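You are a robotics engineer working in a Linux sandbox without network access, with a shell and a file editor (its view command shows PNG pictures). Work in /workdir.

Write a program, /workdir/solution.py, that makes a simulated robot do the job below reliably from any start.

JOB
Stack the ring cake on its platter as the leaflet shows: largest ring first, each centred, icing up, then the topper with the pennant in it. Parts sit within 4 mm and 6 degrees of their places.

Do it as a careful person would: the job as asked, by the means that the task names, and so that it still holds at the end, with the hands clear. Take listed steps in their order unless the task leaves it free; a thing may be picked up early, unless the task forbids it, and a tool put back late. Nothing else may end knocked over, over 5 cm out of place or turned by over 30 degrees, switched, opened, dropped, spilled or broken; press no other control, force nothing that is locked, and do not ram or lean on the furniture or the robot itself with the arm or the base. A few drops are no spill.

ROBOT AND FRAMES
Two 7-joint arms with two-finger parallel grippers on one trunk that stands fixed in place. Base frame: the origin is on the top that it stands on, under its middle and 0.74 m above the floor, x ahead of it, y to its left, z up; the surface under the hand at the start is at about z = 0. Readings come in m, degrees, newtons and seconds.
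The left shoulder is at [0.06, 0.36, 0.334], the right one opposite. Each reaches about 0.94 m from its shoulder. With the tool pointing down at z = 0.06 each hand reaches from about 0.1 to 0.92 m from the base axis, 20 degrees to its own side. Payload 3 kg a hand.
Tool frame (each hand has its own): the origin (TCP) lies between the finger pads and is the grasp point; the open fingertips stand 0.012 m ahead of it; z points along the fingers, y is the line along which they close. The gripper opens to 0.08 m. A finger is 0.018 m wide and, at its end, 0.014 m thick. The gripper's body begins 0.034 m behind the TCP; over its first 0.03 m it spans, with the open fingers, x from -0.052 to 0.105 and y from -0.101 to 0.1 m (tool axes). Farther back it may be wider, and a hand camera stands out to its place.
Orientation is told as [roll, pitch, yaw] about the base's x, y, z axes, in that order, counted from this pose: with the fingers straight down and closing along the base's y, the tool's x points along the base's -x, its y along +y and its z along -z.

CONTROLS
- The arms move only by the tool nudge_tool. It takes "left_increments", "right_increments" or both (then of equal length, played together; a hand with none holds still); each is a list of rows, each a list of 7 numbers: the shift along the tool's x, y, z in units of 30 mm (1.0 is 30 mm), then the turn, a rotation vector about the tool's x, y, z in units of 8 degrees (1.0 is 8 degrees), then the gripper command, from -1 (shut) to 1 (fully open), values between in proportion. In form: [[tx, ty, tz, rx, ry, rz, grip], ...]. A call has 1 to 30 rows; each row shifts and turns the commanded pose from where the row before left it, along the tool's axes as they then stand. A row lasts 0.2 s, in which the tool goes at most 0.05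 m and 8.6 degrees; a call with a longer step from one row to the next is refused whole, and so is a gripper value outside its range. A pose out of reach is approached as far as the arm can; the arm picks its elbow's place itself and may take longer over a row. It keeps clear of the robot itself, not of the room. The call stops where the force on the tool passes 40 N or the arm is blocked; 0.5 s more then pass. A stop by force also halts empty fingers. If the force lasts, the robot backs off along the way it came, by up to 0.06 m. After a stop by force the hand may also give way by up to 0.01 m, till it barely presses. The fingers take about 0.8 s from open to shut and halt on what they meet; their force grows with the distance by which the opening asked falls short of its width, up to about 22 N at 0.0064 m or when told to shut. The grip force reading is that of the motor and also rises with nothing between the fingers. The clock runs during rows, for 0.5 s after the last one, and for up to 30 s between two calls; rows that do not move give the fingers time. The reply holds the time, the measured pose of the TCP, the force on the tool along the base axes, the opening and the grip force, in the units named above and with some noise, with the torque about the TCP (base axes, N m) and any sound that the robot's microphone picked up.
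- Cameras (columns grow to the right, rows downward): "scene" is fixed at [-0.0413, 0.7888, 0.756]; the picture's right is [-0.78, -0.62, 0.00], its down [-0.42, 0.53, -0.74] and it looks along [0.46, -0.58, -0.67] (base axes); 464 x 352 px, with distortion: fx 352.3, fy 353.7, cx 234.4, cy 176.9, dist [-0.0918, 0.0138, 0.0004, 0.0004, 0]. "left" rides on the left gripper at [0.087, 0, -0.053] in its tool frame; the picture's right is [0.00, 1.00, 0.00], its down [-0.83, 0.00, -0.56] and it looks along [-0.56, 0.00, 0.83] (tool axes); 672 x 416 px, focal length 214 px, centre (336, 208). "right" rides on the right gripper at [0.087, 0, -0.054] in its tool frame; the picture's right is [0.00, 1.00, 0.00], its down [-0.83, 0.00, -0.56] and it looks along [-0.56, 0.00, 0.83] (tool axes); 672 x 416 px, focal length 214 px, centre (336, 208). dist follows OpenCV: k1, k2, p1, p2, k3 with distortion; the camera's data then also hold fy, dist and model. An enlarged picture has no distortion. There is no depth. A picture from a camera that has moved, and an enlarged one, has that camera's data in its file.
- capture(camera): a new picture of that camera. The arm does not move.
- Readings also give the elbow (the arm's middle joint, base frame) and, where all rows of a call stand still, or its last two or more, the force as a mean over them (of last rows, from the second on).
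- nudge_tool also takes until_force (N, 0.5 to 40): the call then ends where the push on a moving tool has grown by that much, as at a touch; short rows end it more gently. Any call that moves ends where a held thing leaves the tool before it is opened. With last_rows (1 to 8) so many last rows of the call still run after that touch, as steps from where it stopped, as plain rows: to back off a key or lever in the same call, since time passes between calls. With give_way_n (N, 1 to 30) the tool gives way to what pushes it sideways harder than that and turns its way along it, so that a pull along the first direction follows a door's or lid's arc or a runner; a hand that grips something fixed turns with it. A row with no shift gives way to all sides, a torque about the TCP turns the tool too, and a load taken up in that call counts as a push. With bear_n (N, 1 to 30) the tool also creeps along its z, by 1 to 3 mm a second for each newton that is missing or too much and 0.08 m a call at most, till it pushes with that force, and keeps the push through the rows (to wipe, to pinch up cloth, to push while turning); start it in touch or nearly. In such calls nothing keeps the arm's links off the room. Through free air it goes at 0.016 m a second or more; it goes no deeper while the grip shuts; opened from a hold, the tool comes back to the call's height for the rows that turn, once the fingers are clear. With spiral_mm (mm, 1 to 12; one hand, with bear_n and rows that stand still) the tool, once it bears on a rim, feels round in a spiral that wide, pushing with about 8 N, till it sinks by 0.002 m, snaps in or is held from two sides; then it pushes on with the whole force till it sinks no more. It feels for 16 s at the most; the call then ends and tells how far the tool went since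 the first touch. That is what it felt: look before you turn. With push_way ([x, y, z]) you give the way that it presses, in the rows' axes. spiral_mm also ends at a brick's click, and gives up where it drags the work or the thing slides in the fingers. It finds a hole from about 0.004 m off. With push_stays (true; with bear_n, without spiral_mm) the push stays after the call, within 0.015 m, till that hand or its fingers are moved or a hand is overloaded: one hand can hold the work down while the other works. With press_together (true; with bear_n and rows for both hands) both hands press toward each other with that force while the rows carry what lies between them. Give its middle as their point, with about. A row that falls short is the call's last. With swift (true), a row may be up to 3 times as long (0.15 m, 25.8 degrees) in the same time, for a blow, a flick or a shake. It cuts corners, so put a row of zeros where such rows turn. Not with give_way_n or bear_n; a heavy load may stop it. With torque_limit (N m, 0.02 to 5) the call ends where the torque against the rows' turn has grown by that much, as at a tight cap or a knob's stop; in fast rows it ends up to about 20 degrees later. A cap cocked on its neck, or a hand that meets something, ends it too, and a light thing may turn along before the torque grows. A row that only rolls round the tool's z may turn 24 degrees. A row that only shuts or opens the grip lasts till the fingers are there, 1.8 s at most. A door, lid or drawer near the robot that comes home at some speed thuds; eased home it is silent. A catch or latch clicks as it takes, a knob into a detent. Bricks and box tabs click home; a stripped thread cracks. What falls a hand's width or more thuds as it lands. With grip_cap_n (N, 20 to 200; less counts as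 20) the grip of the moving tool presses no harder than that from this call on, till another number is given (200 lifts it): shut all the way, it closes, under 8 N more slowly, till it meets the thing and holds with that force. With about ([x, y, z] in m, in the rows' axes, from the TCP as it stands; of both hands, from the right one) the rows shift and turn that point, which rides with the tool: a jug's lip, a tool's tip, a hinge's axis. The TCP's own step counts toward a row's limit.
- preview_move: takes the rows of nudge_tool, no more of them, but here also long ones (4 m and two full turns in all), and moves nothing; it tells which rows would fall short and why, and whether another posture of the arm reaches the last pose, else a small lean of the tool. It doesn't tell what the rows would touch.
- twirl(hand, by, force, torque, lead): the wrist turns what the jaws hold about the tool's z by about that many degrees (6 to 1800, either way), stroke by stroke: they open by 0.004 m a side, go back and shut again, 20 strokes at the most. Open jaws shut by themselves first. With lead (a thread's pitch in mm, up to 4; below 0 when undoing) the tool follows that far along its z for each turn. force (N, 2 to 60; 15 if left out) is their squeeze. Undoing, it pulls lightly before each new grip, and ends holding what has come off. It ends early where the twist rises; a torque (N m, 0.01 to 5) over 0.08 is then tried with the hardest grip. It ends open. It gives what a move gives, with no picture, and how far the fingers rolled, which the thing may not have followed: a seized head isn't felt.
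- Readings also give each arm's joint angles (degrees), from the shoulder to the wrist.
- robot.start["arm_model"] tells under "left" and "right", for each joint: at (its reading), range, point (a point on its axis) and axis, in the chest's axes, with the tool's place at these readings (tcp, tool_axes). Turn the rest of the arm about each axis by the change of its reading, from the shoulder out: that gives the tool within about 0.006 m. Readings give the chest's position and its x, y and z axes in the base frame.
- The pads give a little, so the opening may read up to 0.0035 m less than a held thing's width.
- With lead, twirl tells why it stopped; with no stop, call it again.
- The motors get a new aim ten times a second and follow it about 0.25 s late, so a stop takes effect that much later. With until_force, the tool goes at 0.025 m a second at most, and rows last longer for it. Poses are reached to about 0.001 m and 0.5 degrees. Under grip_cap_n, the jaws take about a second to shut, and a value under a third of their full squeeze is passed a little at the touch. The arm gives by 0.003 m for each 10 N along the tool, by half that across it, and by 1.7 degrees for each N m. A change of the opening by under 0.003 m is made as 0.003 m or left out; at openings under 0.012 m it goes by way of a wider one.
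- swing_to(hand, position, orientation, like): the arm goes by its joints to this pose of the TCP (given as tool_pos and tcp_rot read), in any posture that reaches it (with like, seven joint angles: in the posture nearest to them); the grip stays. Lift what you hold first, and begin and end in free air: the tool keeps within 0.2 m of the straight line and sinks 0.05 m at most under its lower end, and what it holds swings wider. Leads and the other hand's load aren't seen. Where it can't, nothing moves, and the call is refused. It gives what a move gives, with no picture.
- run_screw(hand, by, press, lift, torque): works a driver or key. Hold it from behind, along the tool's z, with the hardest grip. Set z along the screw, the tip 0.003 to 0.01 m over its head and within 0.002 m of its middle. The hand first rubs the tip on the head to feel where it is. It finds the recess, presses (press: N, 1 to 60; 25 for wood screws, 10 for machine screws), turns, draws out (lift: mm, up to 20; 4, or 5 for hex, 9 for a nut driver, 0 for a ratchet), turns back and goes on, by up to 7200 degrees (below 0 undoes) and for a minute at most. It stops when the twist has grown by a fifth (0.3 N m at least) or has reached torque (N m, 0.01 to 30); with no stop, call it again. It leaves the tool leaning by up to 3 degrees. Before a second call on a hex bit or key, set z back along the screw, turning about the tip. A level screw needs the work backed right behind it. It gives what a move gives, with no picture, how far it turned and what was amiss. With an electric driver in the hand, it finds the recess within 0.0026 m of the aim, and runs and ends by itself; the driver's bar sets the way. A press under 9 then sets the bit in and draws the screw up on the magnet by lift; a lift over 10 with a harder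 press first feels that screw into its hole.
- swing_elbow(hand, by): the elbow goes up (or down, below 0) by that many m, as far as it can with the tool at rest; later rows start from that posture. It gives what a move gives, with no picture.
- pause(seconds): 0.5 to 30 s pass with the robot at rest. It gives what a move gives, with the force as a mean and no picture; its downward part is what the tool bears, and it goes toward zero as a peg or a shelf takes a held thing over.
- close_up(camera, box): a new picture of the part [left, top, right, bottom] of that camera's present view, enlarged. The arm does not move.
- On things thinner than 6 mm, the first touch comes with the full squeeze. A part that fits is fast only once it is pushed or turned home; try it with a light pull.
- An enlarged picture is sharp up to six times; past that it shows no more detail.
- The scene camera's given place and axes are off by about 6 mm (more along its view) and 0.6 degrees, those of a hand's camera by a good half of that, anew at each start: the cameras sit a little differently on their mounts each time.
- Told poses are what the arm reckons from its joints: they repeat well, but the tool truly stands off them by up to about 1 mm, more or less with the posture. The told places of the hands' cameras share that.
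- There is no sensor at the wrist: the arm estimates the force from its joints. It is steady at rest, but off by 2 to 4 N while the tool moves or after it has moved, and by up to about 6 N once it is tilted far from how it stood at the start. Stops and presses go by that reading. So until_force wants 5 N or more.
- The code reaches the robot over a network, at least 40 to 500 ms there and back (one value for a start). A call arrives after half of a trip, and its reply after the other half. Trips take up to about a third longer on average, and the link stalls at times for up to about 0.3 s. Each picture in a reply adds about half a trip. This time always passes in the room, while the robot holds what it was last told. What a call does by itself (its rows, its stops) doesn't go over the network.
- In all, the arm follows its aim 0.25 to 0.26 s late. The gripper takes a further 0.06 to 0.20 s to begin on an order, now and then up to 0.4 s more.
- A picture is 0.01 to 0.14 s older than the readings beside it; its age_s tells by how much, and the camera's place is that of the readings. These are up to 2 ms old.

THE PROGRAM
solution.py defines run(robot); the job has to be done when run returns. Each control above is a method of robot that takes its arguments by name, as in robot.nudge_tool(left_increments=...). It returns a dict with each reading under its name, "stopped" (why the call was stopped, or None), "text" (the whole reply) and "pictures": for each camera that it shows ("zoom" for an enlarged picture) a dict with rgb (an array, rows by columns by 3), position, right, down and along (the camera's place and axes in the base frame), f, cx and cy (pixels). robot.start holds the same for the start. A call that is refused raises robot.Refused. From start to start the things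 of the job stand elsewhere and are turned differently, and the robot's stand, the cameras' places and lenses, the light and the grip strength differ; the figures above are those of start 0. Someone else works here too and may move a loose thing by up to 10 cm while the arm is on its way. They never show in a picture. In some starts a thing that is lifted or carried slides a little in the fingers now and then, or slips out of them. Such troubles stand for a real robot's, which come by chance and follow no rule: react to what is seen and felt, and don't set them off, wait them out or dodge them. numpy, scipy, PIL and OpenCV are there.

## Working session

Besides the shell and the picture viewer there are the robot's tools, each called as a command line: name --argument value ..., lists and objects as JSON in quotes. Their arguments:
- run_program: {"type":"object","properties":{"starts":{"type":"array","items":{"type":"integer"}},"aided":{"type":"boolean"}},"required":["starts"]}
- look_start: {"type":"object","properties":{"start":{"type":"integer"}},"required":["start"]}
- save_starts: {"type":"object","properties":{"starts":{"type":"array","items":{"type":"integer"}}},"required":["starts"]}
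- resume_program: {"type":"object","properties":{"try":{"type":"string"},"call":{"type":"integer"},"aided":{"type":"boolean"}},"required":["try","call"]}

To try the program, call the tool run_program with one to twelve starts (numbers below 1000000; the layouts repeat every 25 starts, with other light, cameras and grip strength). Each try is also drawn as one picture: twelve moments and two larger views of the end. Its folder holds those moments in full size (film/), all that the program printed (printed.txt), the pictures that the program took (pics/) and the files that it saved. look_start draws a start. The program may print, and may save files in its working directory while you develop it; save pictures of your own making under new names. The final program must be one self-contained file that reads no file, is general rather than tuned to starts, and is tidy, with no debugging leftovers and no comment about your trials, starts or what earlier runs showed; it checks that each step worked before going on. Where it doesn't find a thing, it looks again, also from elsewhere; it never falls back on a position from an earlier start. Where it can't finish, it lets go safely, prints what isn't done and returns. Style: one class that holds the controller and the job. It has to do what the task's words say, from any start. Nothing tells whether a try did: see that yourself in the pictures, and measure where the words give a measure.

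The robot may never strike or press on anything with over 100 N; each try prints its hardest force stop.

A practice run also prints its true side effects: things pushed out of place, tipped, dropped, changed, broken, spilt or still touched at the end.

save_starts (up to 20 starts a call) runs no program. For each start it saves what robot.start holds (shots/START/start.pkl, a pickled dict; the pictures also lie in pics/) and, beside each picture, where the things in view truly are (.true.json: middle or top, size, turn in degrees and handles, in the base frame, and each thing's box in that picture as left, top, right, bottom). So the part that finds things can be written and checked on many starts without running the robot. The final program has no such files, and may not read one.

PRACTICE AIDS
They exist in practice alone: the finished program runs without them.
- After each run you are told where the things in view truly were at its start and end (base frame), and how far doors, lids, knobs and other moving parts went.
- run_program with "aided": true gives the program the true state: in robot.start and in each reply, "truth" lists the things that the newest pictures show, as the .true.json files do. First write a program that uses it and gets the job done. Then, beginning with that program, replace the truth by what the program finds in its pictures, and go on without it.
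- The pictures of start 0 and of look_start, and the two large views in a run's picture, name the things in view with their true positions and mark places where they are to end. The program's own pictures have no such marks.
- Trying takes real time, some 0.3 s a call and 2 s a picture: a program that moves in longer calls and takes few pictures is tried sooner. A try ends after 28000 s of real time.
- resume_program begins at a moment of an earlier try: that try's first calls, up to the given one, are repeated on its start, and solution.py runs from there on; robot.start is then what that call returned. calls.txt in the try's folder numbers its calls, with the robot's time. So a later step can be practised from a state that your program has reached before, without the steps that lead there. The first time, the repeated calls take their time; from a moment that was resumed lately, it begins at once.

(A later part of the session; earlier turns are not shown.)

```bash
cd /workdir; wc -l job.py dev.py; cat job.py
```

```text
  879 job.py
   74 dev.py
  953 total
"""Stacks a ring cake on its platter and crowns it with the topper and the pennant."""
from types import SimpleNamespace

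import cv2
import numpy as np
from scipy.spatial.transform import Rotation

UP = np.array([0.0, 0.0, 1.0])
FINGERS_DOWN = np.diag([-1.0, 1.0, -1.0])
HANDS = ("right", "left")
SIDE = {"right": -1, "left": 1}
OTHER = {"right": "left", "left": "right"}
CAMERA = np.array([0.087, 0.0, -0.053])
SWING_HEIGHT = 0.32

BOARD_HEIGHT = 0.005
RINGS = tuple(range(150, 40, -10))
PARTS = (*RINGS, "topper", "pennant")
WIDEST_ACROSS = 70
RING_HEIGHT = 0.013
RING_WALL = 0.0168
PLATTER_HEIGHT = 0.020
TOPPER_HEIGHT = 0.031
PEG_LENGTH = 0.010
SOCKET_DEPTH = 0.026
TIP_AHEAD = 0.012
FINGER_HALF = 0.009
FINGER_THICK = 0.01345
TOPPER_RADIUS = 0.0119
STICK_RADIUS = 0.003
KNOB = np.array([0.0, 0.0, 0.082])

# Colour contrasts, as weights on the logarithms of red, green and blue.
WARM = np.array([1.0, 0.0, -1.0])
RED = np.array([1.0, -1.0, 0.0])
LIGHT = np.full(3, 1 / 3)
ANY = np.zeros(3)


def frame(position, rotation=None):
    pose = np.eye(4)
    pose[:3, 3] = position
    if rotation is not None:
        pose[:3, :3] = rotation
    return pose


def turn(vector):
    return Rotation.from_rotvec(vector).as_matrix()


def facing(yaw, pitch=0.0):
    return Rotation.from_euler("yz", [pitch, yaw], degrees=True).as_matrix() @ FINGERS_DOWN


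def raised(pose, height):
    return frame(height * UP) @ pose


def place_points(pose, points):
    return points @ pose[:3, :3].T + pose[:3, 3]


def circle(radius, height, count):
    angle = np.linspace(0, 2 * np.pi, count, endpoint=False)
    return np.c_[radius * np.cos(angle), radius * np.sin(angle), np.full(count, height)]


def unit(vectors):
    return vectors / np.maximum(np.linalg.norm(vectors, axis=-1, keepdims=True), 1e-12)


def longest_run(flags):
    """The first and last index of the longest stretch of true values."""
    changes = np.flatnonzero(np.diff(np.r_[0, flags, 0, 1, 0].astype(int))).reshape(-1, 2)
    return changes[np.diff(changes).argmax()] - [0, 1]


def rim_edge(eye, radius, height, count, side=0):
    """A level circle seen from `eye`: its points and outward normals; with `side`, its near (1) or far (-1) part."""
    points = circle(radius, height, count)
    facing_eye = np.sum(unit(points - height * UP) * unit(eye - points), axis=1)
    points = points[{0: facing_eye < 2, 1: facing_eye > 0.25, -1: facing_eye < -0.02}[side]]
    return points, unit(np.cross(points - eye, np.cross(UP, points)))


def side_edges(eye, radius, heights):
    """The two sides of an upright cylinder seen from `eye`."""
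    toward, distance = unit(eye * [1, 1, 0]), np.hypot(*eye[:2])
    if distance < 3 * radius:
        return np.zeros((0, 3)), np.zeros((0, 3))
    aside = np.cross(UP, toward) * np.sqrt(1 - (radius / distance) ** 2)
    normals = np.repeat(toward * radius / distance + [aside, -aside], len(heights), axis=0)
    return radius * normals + np.outer(np.tile(heights, 2), UP), normals


def foot_edge(eye, radius):
    """The rounded lower end of an upright stick seen from `eye`."""
    ray = unit(radius * UP - eye)
    across = unit(np.cross(ray, UP))
    normals = circle(1, 0, 32)[:, :2] @ [across, np.cross(ray, across)]
    normals = normals[normals[:, 2] < -0.05]
    return radius * (UP + normals), normals


def ring_edges(eye, size):
    """The inner and outer outline of a ring, whose wall is a rectangle with rounded corners in section."""
    middle = size / 2000 - RING_WALL / 2
    outward = np.tile(circle(1, 0, max(48, size * 2 // 3)), (2, 1))
    sight = np.c_[outward @ eye - middle, np.full(len(outward), eye[2] - RING_HEIGHT / 2)]
    sides, spread = np.repeat([1, -1], len(outward) // 2), np.pi / 2
    for _ in range(3):
        angle = np.arctan2(sight[:, 1], sight[:, 0]) + sides * spread
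        normal = np.c_[np.cos(angle), np.sin(angle)]
        corner = np.where(normal[:, 1:] > 0, 0.0055, 0.004)
        section = np.sign(normal) * ([RING_WALL / 2 - 0.0002, RING_HEIGHT / 2] - corner) + corner * normal
        spread = np.arccos(np.minimum(np.sum(section * normal, axis=1) / np.linalg.norm(sight, axis=1), 1))
    section += [middle, RING_HEIGHT / 2]
    return section[:, :1] * outward + section[:, 1:] * UP, normal[:, :1] * outward + normal[:, 1:] * UP


class RingCake:
    def __init__(self, robot):
        self.robot = robot
        self.readings = robot.start
        chest = np.array(robot.start["chest position"])
        self.shoulder = {h: chest + robot.start["arm_model"][h]["point"][0] for h in HANDS}
        self.aim = {h: self.tool(h) for h in HANDS}
        self.opening = {h: 0.08 for h in HANDS}
        self.held = {h: None for h in HANDS}
        self.working = set(HANDS)
        self.things = {}
        self.fixtures = np.zeros((0, 4))
        self.board = None
        self.area = None
        self.stack = []
        self.mount = {h: np.eye(4) for h in HANDS}
        self.camera = {h: self.view(h, robot.start["pictures"][h]) for h in HANDS}

    # ------------------------------------------------------------------ controller

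    def tool(self, hand):
        rotation = Rotation.from_euler("xyz", self.readings[hand + "_tcp_rot"], degrees=True)
        return frame(self.readings[hand + "_tool_pos"], rotation.as_matrix() @ FINGERS_DOWN)

    def nudge(self, hand, rows, **options):
        self.readings = self.robot.nudge_tool(**{hand + "_increments": rows}, **options)
        return self.readings["stopped"]

    def move(self, hand, path, step=0.04, settle=1, **options):
        grip = self.opening[hand] / 0.04 - 1
        rows, poses, last = [], [], self.aim[hand]
        for goal in path:
            shift = goal[:3, 3] - last[:3, 3]
            spin = Rotation.from_matrix(last[:3, :3].T @ goal[:3, :3]).as_rotvec()
            length = max(np.linalg.norm(shift) / step, np.degrees(np.linalg.norm(spin)) / 8.3)
            count = int(np.ceil(length - 1e-6))
            for _ in range(count):
                rows.append([*(last[:3, :3].T @ shift / count / 0.03), *(np.degrees(spin) / count / 8), grip])
                last = frame(last[:3, 3] + shift / count, last[:3, :3] @ turn(spin / count))
                poses.append(last)
        rows += [[0.0] * 6 + [grip]] * settle
        poses += [last] * settle
        for first in range(0, len(rows), 30):
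            stopped = self.nudge(hand, np.array(rows[first:first + 30]).tolist(), **options)
            self.aim[hand] = poses[first:first + 30][-1]
            if stopped or np.linalg.norm((self.tool(hand) - self.aim[hand])[:3, 3]) > 0.004:
                self.aim[hand] = self.tool(hand)
                return False
        return True

    def set_opening(self, hand, width):
        self.opening[hand] = width
        if self.nudge(hand, [[0.0] * 6 + [float(width / 0.04 - 1)]] * 2):
            self.aim[hand] = self.tool(hand)
        return self.readings[hand + "_gripper_width"], self.readings[hand + "_gripper_force"]

    def posture(self, hand, pose):
        axis = pose[:3, 2]
        flange = pose[:3, 3] - 0.207 * axis - self.shoulder[hand]
        outward = pose[:3, :3].T @ flange
        across = np.hypot(*outward[:2]) - 0.088
        roll = (SIDE[hand] * np.degrees(np.arctan2(-outward[1], -outward[0])) + 225) % 360 - 225
        return across, np.hypot(across, outward[2]), roll

    def ease(self, hand, pose):
        across, span, roll = self.posture(hand, pose)
        apart = np.hypot(*(pose[:3, 3] - 0.207 * pose[:3, 2] - self.shoulder[OTHER[hand]])[:2])
        near = min(across - 0.195, span - 0.222, apart - 0.235) / 0.03
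        return min(near, (0.709 - span) / 0.06, (roll + 180) / 70, (95 - roll) / 50, 1.0)

    # ------------------------------------------------------------------ room

    def shape(self, name):
        if name in RINGS:
            parts = [(circle(name / 2000 - RING_WALL / 2, RING_HEIGHT / 2, name // 3), RING_WALL / 2)]
        elif name == "platter":
            parts = [(circle(radius, -0.01, count), 0.01) for radius, count in ((0.08, 60), (0.05, 20), (0.02, 8))]
        elif name == "topper":
            parts = [(circle(0.011, 0.003, 10), 0.005), (np.outer([0.001, 0.012, 0.022], UP), 0.012)]
        else:
            flag = [[0, -out, z] for z in (0.058, 0.065, 0.072) for out in np.arange(0.006, 0.04, 0.006)]
            parts = [(np.outer(np.arange(0.004, 0.082, 0.004), UP), 0.0045), (np.array(flag), 0.004)]
        return np.vstack([np.c_[points, np.full(len(points), radius)] for points, radius in parts])

    def obstacles(self, *ignored):
        balls = [self.fixtures]
        for name, pose in self.things.items():
            if name not in ignored:
                shape = self.shape(name)
                balls.append(np.c_[place_points(pose, shape[:, :3]), shape[:, 3]])
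        return np.vstack(balls)

    def hand_boxes(self, opening, load=None):
        spans = [(-0.02, 0.02, -0.102, 0.102, -0.11, -0.034), (-0.055, 0.03, -0.018, 0.018, -0.11, -0.05),
                 (0.02, 0.118, -0.016, 0.016, -0.1, -0.048), (-0.05, 0.05, -0.05, 0.093, -0.3, -0.11)]
        for side in (1, -1):
            for half, thick, back, front in ((0.009, 0.014, -0.008, TIP_AHEAD), (0.0105, 0.021, -0.02, -0.008),
                                             (0.0105, 0.026, -0.034, -0.02)):
                spans.append((-half, half, *sorted((side * opening / 2, side * (opening / 2 + thick))), back, front))
        spans = np.array(spans)
        centres, halves = (spans[:, ::2] + spans[:, 1::2]) / 2, (spans[:, 1::2] - spans[:, ::2]) / 2
        if load:
            shape = self.shape(load[0])[::2]
            centres = np.vstack([centres, place_points(load[1], shape[:, :3])])
            halves = np.vstack([halves, 0.8 * np.repeat(shape[:, 3:], 3, axis=1)])
        return centres, halves

    def clearance(self, pose, boxes, balls):
        local = (balls[:, :3] - pose[:3, 3]) @ pose[:3, :3]
        near = (np.abs(local[:, :2]).max(1) < 0.18) & (local[:, 2] < 0.14)
        outside = np.abs(local[near, None] - boxes[0]) - boxes[1]
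        gaps = np.linalg.norm(np.maximum(outside, 0), axis=2) + np.minimum(outside.max(2), 0) - balls[near, 3:]
        return gaps.min(initial=0.05)

    def travel(self, hand, goal):
        for other in self.working - {hand}:
            self.park(other)
        self.working.add(hand)
        return self.swing(hand, goal)

    def swing(self, hand, goal):
        start, above = (raised(pose, max(0, SWING_HEIGHT - pose[2, 3])) for pose in (self.aim[hand], goal))
        if not any(self.move(hand, [start], step=0.048, settle=0) for _ in range(3)):
            return False
        flange = above[:3, 3] - 0.207 * above[:3, 2] - self.shoulder[hand]
        like = [-SIDE[hand] * np.degrees(np.arctan2(flange[1], flange[0])), 0, 0, 120, 0, 60, self.posture(hand, above)[2]]
        angles = Rotation.from_matrix(above[:3, :3] @ FINGERS_DOWN).as_euler("xyz", degrees=True)
        try:
            self.readings = self.robot.swing_to(hand=hand, position=above[:3, 3].tolist(), orientation=angles.tolist(),
                                                like=[float(angle) for angle in like])
        except self.robot.Refused:
            return self.cross(hand, goal)
        self.aim[hand] = self.tool(hand) if self.readings["stopped"] else above
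        return self.move(hand, [goal], step=0.048)

    def cross(self, hand, goal):
        start, load, base = self.aim[hand], self.held[hand], self.shoulder[hand]
        ends = np.array([start[:3, 3], goal[:3, 3]]) - base
        swing = np.radians(SIDE[hand] * (self.posture(hand, goal)[2] - self.posture(hand, start)[2]))
        swing += np.diff(np.arctan2(ends[:, 1], ends[:, 0]))[0]
        lean = Rotation.from_matrix((turn(swing * UP) @ start[:3, :3]).T @ goal[:3, :3]).as_rotvec()
        step = 0.028 if load else 0.04
        count = int(max(np.linalg.norm((ends[1] - ends[0])[:2]) / step,
                        np.degrees(np.hypot(swing, np.linalg.norm(lean))) / 7.5)) + 1
        nearest = min(0.34, *np.hypot(ends[:, 0], ends[:, 1]))
        boxes = self.hand_boxes(self.opening[hand], load)
        balls = self.obstacles(load and load[0])
        margin, floor = (0.012, 0.028) if load else (0.025, 0.05)
        path = []
        for part in np.linspace(0, 1, count + 1):
            point = ends[0] + part * (ends[1] - ends[0])
            point[:2] *= max(1, nearest / np.hypot(*point[:2]))
            pose = frame(base + point, turn(part * swing * UP) @ start[:3, :3] @ turn(part * lean))
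            if load:
                pose[2, 3] = min(start[2, 3], goal[2, 3])
            lowest = (place_points(pose, boxes[0])[:, 2] - boxes[1] @ np.abs(pose[2, :3])).min()
            pose[2, 3] += max(0, BOARD_HEIGHT + floor - lowest)
            while self.clearance(pose, boxes, balls) < margin and pose[2, 3] < 0.4:
                pose[2, 3] += 0.005
            path.append(pose)
        heights = np.array([pose[2, 3] for pose in path])
        heights = np.max([heights, np.r_[heights[1:], 0], np.r_[0, heights[:-1]]], axis=0)
        heights = np.minimum(np.maximum.accumulate(heights), np.maximum.accumulate(heights[::-1])[::-1])
        for pose, height in zip(path, heights):
            pose[2, 3] = height
        return self.move(hand, path + [goal], step=0.04 if load else 0.048)

    def park(self, hand):
        base = self.shoulder[hand]
        self.working.discard(hand)
        return self.swing(hand, frame(base + [0.13, 0.35 * SIDE[hand], 0.02], facing(30 * SIDE[hand])))

    def look_down(self, hand, spot, height):
        """Brings a camera, that of `hand` if it can, over a spot, facing down, and takes a picture."""
        balls = self.obstacles()
        for hand in (hand, OTHER[hand]):
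            boxes, roll = self.hand_boxes(self.opening[hand]), self.posture(hand, self.aim[hand])[2]
            poses = [frame(np.r_[spot[:2], height] - facing(yaw, 20) @ CAMERA, facing(yaw, 20)) for yaw in range(0, 360, 15)]
            poses = [pose for pose in poses if self.ease(hand, pose) > 0 and self.clearance(pose, boxes, balls) > 0.025]
            poses.sort(key=lambda pose: abs(self.posture(hand, pose)[2] - roll) / 180 - self.ease(hand, pose))
            if poses and not self.held[hand] and self.travel(hand, poses[0]):
                return self.look(hand)
        return None

    # ------------------------------------------------------------------ vision

    def view(self, hand, picture):
        axes = Rotation.from_matrix(np.c_[picture["right"], picture["down"], picture["along"]]).as_matrix()
        return SimpleNamespace(hand=hand, tool=self.tool(hand), opening=self.readings[hand + "_gripper_width"],
                               eye=frame(picture["position"], axes) @ self.mount[hand],
                               f=picture["f"], centre=np.array([picture["cx"], picture["cy"]]) - 0.5,
                               colour=np.log(np.asarray(picture["rgb"], np.float32) + 8))
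< truncated lines 318-595 >
...(0.01, 0.018)))
                   if name in self.things]
        self.fixtures = np.vstack([self.fixtures, *holders])
        return "platter" in self.things or self.find("platter")

    # ------------------------------------------------------------------ planning

    def seat(self, name):
        platter = self.things["platter"][:3, 3]
        if name in RINGS:
            return frame(platter + RINGS.index(name) * RING_HEIGHT * UP)
        if name == "topper":
            return frame([*self.things[RINGS[-1]][:2, 3], platter[2] + len(RINGS) * RING_HEIGHT])
        return frame(place_points(self.things["topper"], (TOPPER_HEIGHT - SOCKET_DEPTH) * UP))

    def grip_plan(self, name):
        """Returns the opening to arrive with, the opening that holds, and the fingers' offset from the axis."""
        if name == "topper":
            return 0.042, 0.017, 0.0
        if name == "pennant":
            return 0.024, 0.0, 0.0
        if name <= WIDEST_ACROSS:
            return min(0.08, name / 1000 + 0.018), name / 1000 - 0.005, 0.0
        hole = name / 2000 - RING_WALL
        reach = min(np.sqrt(hole ** 2 - FINGER_HALF ** 2), 0.0507)
        touch = 2 * (reach - FINGER_THICK)
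        return touch - 0.013, touch + 0.0024, 1.05 * (np.sqrt(hole ** 2 - reach ** 2) - FINGER_HALF)

    def grasp(self, name, position, yaw, pitch):
        rotation = facing(yaw, pitch)
        if name not in RINGS:
            return frame(position + (0.02 if name == "topper" else 0.071) * UP, rotation)
        lean = np.radians(pitch)
        back = TIP_AHEAD + (FINGER_HALF * np.sin(lean) - 0.0065) / np.cos(lean)
        return frame(position + 0.008 * UP - back * rotation[:, 2] + self.grip_plan(name)[2] * facing(yaw)[:, 0], rotation)

    def grip_choices(self, hand, name, position, pitch, balls):
        boxes = self.hand_boxes(self.grip_plan(name)[0])
        balls = balls[np.linalg.norm(balls[:, :2] - position[:2], axis=1) < 0.25]
        choices = []
        for yaw in ((90, 270) if name == "pennant" else range(0, 360, 10)):
            grasp = self.grasp(name, position, yaw, pitch)
            ease = min(self.ease(hand, grasp), self.ease(hand, raised(grasp, 0.05)))
            if ease > 0:
                room = min(self.clearance(raised(grasp, z), boxes, balls) for z in (0, 0.03, 0.07))
                if room > 0.001:
                    choices.append((ease + 2 * min(room / 0.012, 1), self.posture(hand, grasp)[2], grasp))
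        return choices

    def plan(self, name):
        best, best_score = None, -np.inf
        places = self.things[name][:3, 3], self.seat(name)[:3, 3]
        stack = [*self.stack, "platter"]
        balls = [self.obstacles(name, *(stack if np.hypot(*(place - places[1])[:2]) < 0.02 else [])) for place in places]
        for hand in HANDS:
            roll = self.posture(hand, self.aim[hand])[2]
            for pitch in (0, 10, 18, 24) if name != "pennant" else (0,):
                picks, drops = (self.grip_choices(hand, name, place, pitch, near) for place, near in zip(places, balls))
                for pick_score, pick_roll, grasp in picks:
                    for drop_score, drop_roll, release in drops:
                        twist = abs(drop_roll - pick_roll)
                        if twist > 150 or (name == "pennant" and grasp[:3, 0] @ release[:3, 0] < 0.99):
                            continue
                        score = pick_score + drop_score - twist / 150 - abs(pick_roll - roll) / 500 - pitch / 25
                        score -= abs(places[0][1] - self.shoulder[hand][1])
                        if score > best_score:
                            best, best_score = (hand, grasp, release), score
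        return best

    # ------------------------------------------------------------------ handling

    def take_hold(self, hand, name):
        free, hold, _ = self.grip_plan(name)
        if hold < free:
            width, force = self.set_opening(hand, hold)
            return force > 0.6 if name in RINGS else width > hold + 0.003
        for asked in (hold, min(hold + 0.0031, 0.08)):
            if asked - self.set_opening(hand, asked)[0] > 0.001:
                return True
        return False

    def let_go(self, hand, name):
        self.held[hand] = None
        self.set_opening(hand, self.grip_plan(name)[0])
        self.move(hand, [raised(self.aim[hand], 0.04)], step=0.015)

    def lower(self, hand, goal, step=0.002):
        """Lowers the hand gently. Returns by how much it fell short, as when it touched something."""
        for _ in range(4):
            if self.move(hand, [goal], step=step, until_force=5) or "force" in str(self.readings["stopped"]):
                break
        return self.aim[hand][2, 3] - goal[2, 3]

    def see_held(self, hand):
        """Returns the pose of the held thing in the tool's frame, or None if it is not seen there."""
        name, held = self.held[hand]
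        if name == "pennant":
            return held if self.readings[hand + "_gripper_width"] > 0.004 else None
        pose = self.tool(hand) @ held
        view = self.look(hand, pose[:3, 3] + 0.015 * UP, 2.5) if name == "topper" else self.look(hand)
        squeeze = np.eye(4)
        if name in RINGS and name <= WIDEST_ACROSS:
            squeeze[:3, :3] += (view.opening * 1000 / name - 1) * np.outer(held[1, :3], held[1, :3])
        fits = [self.fit([view], {name: (raised(pose, -slide) @ squeeze, (0.002, give, 0.03))}, 0.005)
                for slide, give in ((0, 0), (0.005, 0.003), (0.011, 0.003))]
        shares = np.array([fit[1][name] for fit in fits])
        best = np.argmax(shares + [0.08, 0, 0])
        seen = np.linalg.inv(view.tool) @ fits[best][0][name] @ np.linalg.inv(squeeze)
        if shares[best] < 0.33:
            return None
        return seen if shares[best] > 0.75 or np.linalg.norm((seen - held)[:3, 3]) > 0.003 else held

    def check_hold(self, hand):
        """Measures how the held thing lies in the fingers; if it is gone, the hand is made ready to search."""
        name, held = self.held[hand][0], self.see_held(hand)
        if held is None:
            self.let_go(hand, name)
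        else:
            self.held[hand] = (name, held)
        return held is not None

    def pick(self, hand, name, grasp):
        """Takes a thing, after two more looks at it on the way down. Fails if it has moved."""
        self.opening[hand] = self.grip_plan(name)[0]
        guide = "platter" if name in self.stack else name
        for height in (0.075, 0.03):
            before = self.things[name][:3, 3]
            if not (self.travel(hand, raised(grasp, height)) if height > 0.05 else self.move(hand, [raised(grasp, height)])):
                return False
            view = self.look(hand, before + 0.035 * UP, 2) if guide in ("topper", "pennant") else self.look(hand)
            if not self.see(view, guide):
                return False
            shift = self.things[name][:3, 3] - before
            if np.linalg.norm(shift) > 0.006:
                return False
            grasp = frame([*shift[:2], 0]) @ grasp
        self.move(hand, [raised(grasp, 0.024)], settle=0)
        if self.lower(hand, grasp, 0.003) > 0.002 or not self.take_hold(hand, name):
            self.let_go(hand, name)
            return False
        self.held[hand] = (name, np.linalg.inv(self.tool(hand)) @ self.things[name])
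        self.held[hand][1][1, 3] = 0  # the fingers centre what they hold
        if name in self.stack:
            self.stack.remove(name)
        any(self.move(hand, [raised(grasp, 0.03)], step=0.012) for _ in range(3))
        return self.check_hold(hand)

    def over_seat(self, hand, rotation, gap):
        """The pose of the hand in which what it holds stands upright, that far above its seat."""
        name, held = self.held[hand]
        rotation = turn(np.cross(rotation @ held[:3, 2], UP)) @ rotation
        return frame(self.seat(name)[:3, 3] + gap * UP - rotation @ held[:3, 3], rotation)

    def carry(self, hand, grasp, release):
        """Brings the held thing over its seat, watching it and the platter."""
        name = self.held[hand][0]
        gap = {"topper": PEG_LENGTH, "pennant": SOCKET_DEPTH + 0.006}.get(name, 0) + 0.014
        for _ in range(10):
            arrived = self.cross(hand, self.over_seat(hand, release[:3, :3], gap))
            held = self.see_held(hand)
            if held is None or np.linalg.norm((held - self.held[hand][1])[:3, 3]) > 0.003:
                any(self.cross(hand, raised(grasp, 0.05)) for _ in range(4))
                if not self.check_hold(hand):
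                    return False
            elif arrived:
                before = self.things["platter"][:3, 3]
                if not self.see(self.look(hand), "platter"):
                    self.move(hand, [raised(self.aim[hand], 0.08)])
                    if not self.spot("platter", [self.look(hand)]):
                        return False
                if np.linalg.norm(self.things["platter"][:3, 3] - before) < 0.004:
                    return True
        return False

    def put(self, hand, rotation):
        """Lowers a ring or the topper onto its seat and lets go once it is down."""
        name = self.held[hand][0]
        above = self.over_seat(hand, rotation, 0.006 + (PEG_LENGTH if name == "topper" else 0))
        any(self.move(hand, [above], settle=0) for _ in range(4))
        if self.lower(hand, self.over_seat(hand, rotation, 0.0012)) > 0.002:
            any(self.move(hand, [raised(above, 0.008)]) for _ in range(4))
            return False
        self.let_go(hand, name)
        return True

    def sight_pennant(self, hand, guesses):
        """Measures the pennant against the topper with the cameras of both hands."""
        point = self.things["topper"][:3, 3] + 0.06 * UP
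        views = [self.look(hand, point + 0.015 * UP, 2), self.look(OTHER[hand], point, 3.5)]
        topper = self.fit(views, {"topper": (self.things["topper"], (0.003, 0.002, 0.02))}, 0.005)[0]["topper"]
        fits = [self.fit(views, {"topper": (topper, (0.002, 0.002, 0.02)), "pennant": (guess, (0.002, 0.002, 0.04))}, 0.002)
                for guess in guesses]
        poses, share, _ = max(fits, key=lambda fit: fit[1]["pennant"])
        if min(share.values()) < 0.5:
            return None
        self.things["topper"] = poses["topper"]
        return poses["pennant"]

    def insert(self, hand, rotation):
        """Guides the pennant's foot into the topper while the other hand's camera watches from the side."""
        watcher, turned = OTHER[hand], facing(135 * SIDE[hand], -37)
        eye = self.things["topper"][:3, 3] + 0.04 * UP - 0.26 * turned @ [-0.56, 0, 0.83]
        self.working.add(watcher)
        if not self.cross(watcher, frame(eye - turned @ CAMERA, turned)):
            return False
        offsets = [[0, y, -z] for y in (0, -0.003, 0.003) for z in np.arange(-0.003, 0.016, 0.003)]
        for attempt in range(6):
            pose = self.sight_pennant(hand, [frame(offset) @ self.tool(hand) @ self.held[hand][1] for offset in offsets])
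            if pose is None:
                return False
            self.held[hand] = ("pennant", np.linalg.inv(self.tool(hand)) @ pose)
            miss = pose[:3, 3] - place_points(self.things["topper"], TOPPER_HEIGHT * UP)
            if miss[2] < 0.005 and np.hypot(*miss[:2]) < 0.0006 + 0.0002 * attempt:
                break
            lag = (self.aim[hand] - self.tool(hand))[:3, 3] * [1, 1, 0] * (miss[2] < 0.005)
            self.move(hand, [frame(lag) @ self.over_seat(hand, rotation, SOCKET_DEPTH + gap) for gap in (0.01, 0.003)], step=0.003)
            offsets = [[0, 0, -z] for z in np.arange(0, 0.01, 0.003)]
        else:
            return False
        if self.lower(hand, raised(self.aim[hand], 0.002 - SOCKET_DEPTH - miss[2])) > 0.008:
            self.move(hand, [self.over_seat(hand, rotation, SOCKET_DEPTH + 0.02)], step=0.01)
            return False
        self.let_go(hand, "pennant")
        return True

    def put_back(self, hand, grasp):
        """Sets what the hand holds down where it was taken."""
        name, held = self.held[hand]
        goal = frame(self.things[name][:3, 3] - grasp[:3, :3] @ held[:3, 3], grasp[:3, :3])
        any(self.cross(hand, raised(goal, 0.035)) for _ in range(4))
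        self.lower(hand, goal)
        self.let_go(hand, name)

    def check(self, hand, name):
        """Looks at the part just placed and tells whether it sits in its place; if it isn't there, it is searched for."""
        self.things[name] = seat = self.seat(name)
        self.stack.append(name)
        if name == "pennant":
            pose = self.sight_pennant(hand, [seat])
        elif name == "topper":
            poses, share, _ = self.fit([self.look(hand, seat[:3, 3] + 0.015 * UP, 2.5)], {name: (seat, (0.003, 0.003, 0.05))}, 0.008)
            pose = poses[name] if share[name] > 0.45 else None
        else:
            view = self.look_down(hand, seat[:3, 3], max(0.3, seat[2, 3] + 0.2))
            pose = self.things[name] if view and self.see(view, "platter") and self.see(view, name) else None
        if pose is None:
            self.stack.remove(name)
            self.find(name)
            return False
        self.things[name] = pose
        offset = (pose - self.seat(name))[:3, 3]
        return np.hypot(*offset[:2]) < 0.003 and abs(offset[2]) < 0.003 and pose[2, 2] > np.cos(np.radians(5))

    def install(self, name):
        """Puts one part in its place, trying anew from a fresh look when a step fails."""
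        known = name in self.things
        for _ in range(6):
            plan = self.plan(name) if known or name in self.stack or self.find(name) else None
            if plan is None:
                return False
            hand, grasp, release = plan
            known = self.pick(hand, name, grasp)
            for _ in range(3):
                if self.held[hand] and self.carry(hand, grasp, release):
                    known = (self.insert if name == "pennant" else self.put)(hand, release[:3, :3])
                    if known and self.check(hand, name):
                        return True
                    if OTHER[hand] in self.working and self.held[hand]:
                        self.park(OTHER[hand])
                elif not self.held[hand]:
                    break
            if self.held[hand]:
                self.put_back(hand, grasp)
            known = name in self.stack
        return False

    def run(self):
        done = 0
        if self.survey():
            while done < len(PARTS) and self.install(PARTS[done]):
                done += 1
        for hand in sorted(self.working):
            self.park(hand)
        left = [f"ring of {name} mm" if name in RINGS else name for name in PARTS[done:]]
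        print("Not in place: " + ", ".join(left) if left else "The cake is stacked, with topper and pennant.")


def run(robot):
    RingCake(robot).run()
```

```bash
cd /workdir; cat dev.py; cat rep.sh; cat off.py; cat mon.py
```

```text
import sys,pickle,time; sys.path.insert(0,'/workdir')
from job import *
def key(t):
    k=t['name'].split()[-1]
    return k
class Spy:
    """logs every call; keeps the truth"""
    def __init__(s,robot):
        s.r=robot; s.start=robot.start; s.Refused=robot.Refused; s.log=[]; s.T={}; s.tag=''; s.held=None; s.time=0; s.last=robot.start; s.upd('start',robot.start,{})
    def upd(s,m,r,kw):
        if 'time' in r: s.time=r['time']; s.last=r
        for t in r.get('truth',[]):
            k=key(t)
            if k=='ring': k=int(round(max(t['size'])*100)*10)
            if k in s.T and k!=s.held and k not in('t-shirt',) and np.linalg.norm(np.subtract(t['centre'],s.T[k]['centre']))>.0025: print('   MOVED',k,s.T[k]['centre'],t['centre'],'tilt',t.get('tilt'),m,s.time,'L',s.last['left_tool_pos'],'R',s.last['right_tool_pos'])
            s.T[k]=t
        if r.get('stopped') or r.get('heard') or 'out of reach' in r.get('text',''): print('   !',s.time,m,str(r.get('stopped'))[:110],r.get('heard'),[l[:200] for l in r.get('text','').split('\n') if 'out of reach' in l][:1] or '')
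        s.log.append(dict(m=m,hand=kw.get('camera'),tag=s.tag,r={k:v for k,v in r.items() if k not in('text','truth','pictures')},pictures=r.get('pictures'),T=dict(s.T),held=s.held,last={k:v for k,v in s.last.items() if k.startswith(('left','right','time'))}))
    def __getattr__(s,m):
        f=getattr(s.r,m)
        def call(**kw):
            try: r=f(**kw)
            except s.Refused as e: print('   REFUSED',m,kw if m=='swing_to' else '',e); raise
            s.upd(m,r,kw); return r
        return call

def true(T,k):
    t=T[k]; c=np.array(t['centre'],float); f,tp=t['foot_top_z']
    if k in RINGS: c[2]-=.0066
    elif k=='platter': c[2]=tp
    elif k=='topper': c[2]=tp-.031
    else: c+=[0,.0185,0]; c[2]=f
    return frame(c)
mm=lambda v:','.join('%.1f'%x for x in np.asarray(v)*1000)
class Dev(RingCake):
    """the real program, with a log of what it believes against the truth"""
    def err(s,k,pose): return mm((pose-true(s.robot.T,k))[:3,3]) if k in s.robot.T else '?'
    def look(s,hand,point=None,zoom=1.0):
        s.robot.tag=' '.join([sys._getframe(2 if sys._getframe(1).f_code.co_name in('<listcomp>','look_down') else 1).f_code.co_name,str(getattr(s,'now',''))]); v=super().look(hand,point,zoom); s.robot.log[-1]['state']=dict(things=dict(s.things),stack=list(s.stack),held=dict(s.held),mount=dict(s.mount),board=s.board); s.robot.tag=''; return v
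    def fit(s,*a,**k):
        r=super().fit(*a,**k); s.share=r[1]; s.best=max(getattr(s,'best',0),min(r[1].values())); return r
    def survey(s):
        ok=super().survey(); print('survey',ok,s.board.round(3).tolist(),s.robot.time,' '.join('%s:%s'%(k,s.err(k,p)) for k,p in s.things.items())); return ok
    def plan(s,name):
        s.now=name; r=super().plan(name)
        f=lambda T:(T[:3,3].round(3).tolist(),round(np.degrees(np.arctan2(-T[1,0],-T[0,0]))),round(np.degrees(np.arccos(min(1,-T[2,2])))))
        print('PLAN',name,r and (r[0],f(r[1]),f(r[2])),s.robot.time); return r
    def see(s,view,name):
        ok=super().see(view,name); print('   see',name,'%.2f'%s.share[name],s.err(name,s.things[name]),'' if ok else 'FAIL'); return ok
    def spot(s,name,views):
        ok=super().spot(name,views)
        if len(views)<4 or not ok: print('   SPOT',name,ok,s.share,name in s.things and s.err(name,s.things[name]),s.robot.T.get(name))
        return ok
    def take_hold(s,h,name):
        s.robot.held=name; ok=super().take_hold(h,name); print('   grip',round(s.opening[h],4),s.readings[h+'_gripper_width'],s.readings[h+'_gripper_force'],'' if ok else 'FAIL'); return ok
    def let_go(s,h,name):
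        super().let_go(h,name); s.robot.held=None
    def lower(s,h,goal,step=.002):
        r=super().lower(h,goal,step)
        if r>.0005: print('   SHORT',mm([r]),s.readings[h+'_wrist_force'])
        return r
    def see_held(s,h):
        s.best=0; name,old=s.held[h]; r=super().see_held(h)
        print('   held',name,'%.2f'%s.best,'LOST %s'%s.robot.T.get(name) if r is None else 'd %s err %s tilt %.1f/%s'%(mm(s.tool(h)[:3,:3]@(r-old)[:3,3]),s.err(name,s.tool(h)@r),np.degrees(np.arccos(min(1,(s.tool(h)@r)[2,2]))),s.robot.T[name]['tilt']),s.readings[h+'_gripper_width'],s.readings[h+'_gripper_force']); return r
    def sight_pennant(s,h,g):
        s.best=0; r=super().sight_pennant(h,g); print('   sight %.2f'%s.best,'FAIL' if r is None else (mm(r[:3,3]-place_points(s.things['topper'],.031*UP)),np.degrees(r[:2,2]).round(1).tolist(),s.err('topper',s.things['topper']))); return r
    def check(s,h,name):
        ok=super().check(h,name); T=s.robot.T; print('   check',name,'' if ok else 'FAIL',mm((s.things[name]-s.seat(name))[:3,3]),'true',mm((true(T,name)-true(T,'platter'))[:3,3]),T[name]['tilt'],s.robot.time); return ok
def run(robot):
    sys.stdout=open('out.txt','w',buffering=1); spy=Spy(robot); j=Dev(spy)
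    try: j.run()
    except Exception:
        import traceback; traceback.print_exc(file=sys.stdout)
    finally: pickle.dump(spy.log,open('log.pkl','wb'))
for d in runs/$1_start*; do echo "== $d"; grep -E "FAIL|LOST|MOVED|SHORT|SPOT|REFUSED|Not in|cake is|Error|thud|would|blocked|None$" $d/out.txt | cut -c1-${2:-150} | head -${3:-14}; grep -E "^   held" $d/out.txt | awk '$4=="d"{split($5,a,","); if (a[3]<-2.5||a[1]*a[1]+a[2]*a[2]>6) print}' | cut -c1-100; grep "^   check" $d/out.txt | sed -E 's/.*check ([a-z0-9]+) .*true (-?[0-9]+)\.[0-9],(-?[0-9]+)\.[0-9],.*/\1:\2,\3/' | tr '\n' ' '; echo; done
"""offline harness"""
import pickle,time,sys,numpy as np,cv2
from job import *
from types import SimpleNamespace
def load(run):
    L=pickle.load(open(f'runs/{run}/log.pkl','rb')); k=int(run.split('start')[1])
    st=pickle.load(open(f'shots/{k%25}/start.pkl','rb'))
    j=RingCake(SimpleNamespace(start=st)); j.area=1.0; return L,j
def hand_of(L,i):
    while not any(h in (L[i]['pictures'] or {}) for h in HANDS): i-=1
    return [h for h in HANDS if h in L[i]['pictures']][0]
def V(j,L,i,h=None):
    e=L[i]; h=h or e.get('hand') or hand_of(L,i); j.readings=e['last']; return j.view(h,list(e['pictures'].values())[0])
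def true(e,k):
    t=e['T'][k]; c=np.array(t['centre'],float); f,tp=t['foot_top_z']
    if k in RINGS: c[2]-=.0066
    elif k=='platter': c[2]=tp
    elif k=='topper': c[2]=tp-.031
    else: c+=[0,.0185,0]; c[2]=f
    return frame(c)
def draw(j,v,poses,reach=.002,k=1):
    im=cv2.resize((np.exp(v.colour)-8).clip(0,255).astype(np.uint8)[...,::-1],None,fx=k,fy=k,interpolation=cv2.INTER_CUBIC)
    for n,p in poses.items():
        P,N,o,px=j.edges(v,n,p,reach,j.screens(n,poses))
        for u,oo,w in zip(j.project(v,P),o,j.project(v,P+np.nan_to_num(o)[:,None]*N)):
            u=(u+.5)*k; w=(w+.5)*k
            cv2.circle(im,(int(u[0]),int(u[1])),0 if k==1 else 1,(0,255,0) if abs(oo)<.0008 else (0,0,255),-1)
    return im
def sheet(ims,cols,out='m1.png'):
    while len(ims)%cols: ims.append(0*ims[0])
    cv2.imwrite(out,np.vstack([np.hstack(ims[i:i+cols]) for i in range(0,len(ims),cols)]))
import pickle,sys,cv2,numpy as np,re
def sheet(path,pat,out='m1.png',cols=3,w=448,maxn=12):
    L=pickle.load(open(path,'rb')); ims=[]
    for e in L:
        if e['pictures'] and re.search(pat,e['tag']):
            p=list(e['pictures'].values())[0]; im=cv2.resize(p['rgb'],(w,int(w*416/672)),interpolation=cv2.INTER_AREA)[...,::-1].copy()
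            cv2.putText(im,e['tag'],(3,14),0,.5,(0,255,255),1); ims.append(im)
    ims=ims[:maxn]
    while len(ims)%cols: ims.append(0*ims[0])
    cv2.imwrite(out,np.vstack([np.hstack(ims[i:i+cols]) for i in range(0,len(ims),cols)]))
if __name__=='__main__': sheet(sys.argv[1],sys.argv[2],'m1.png',*map(int,sys.argv[3:]))
```

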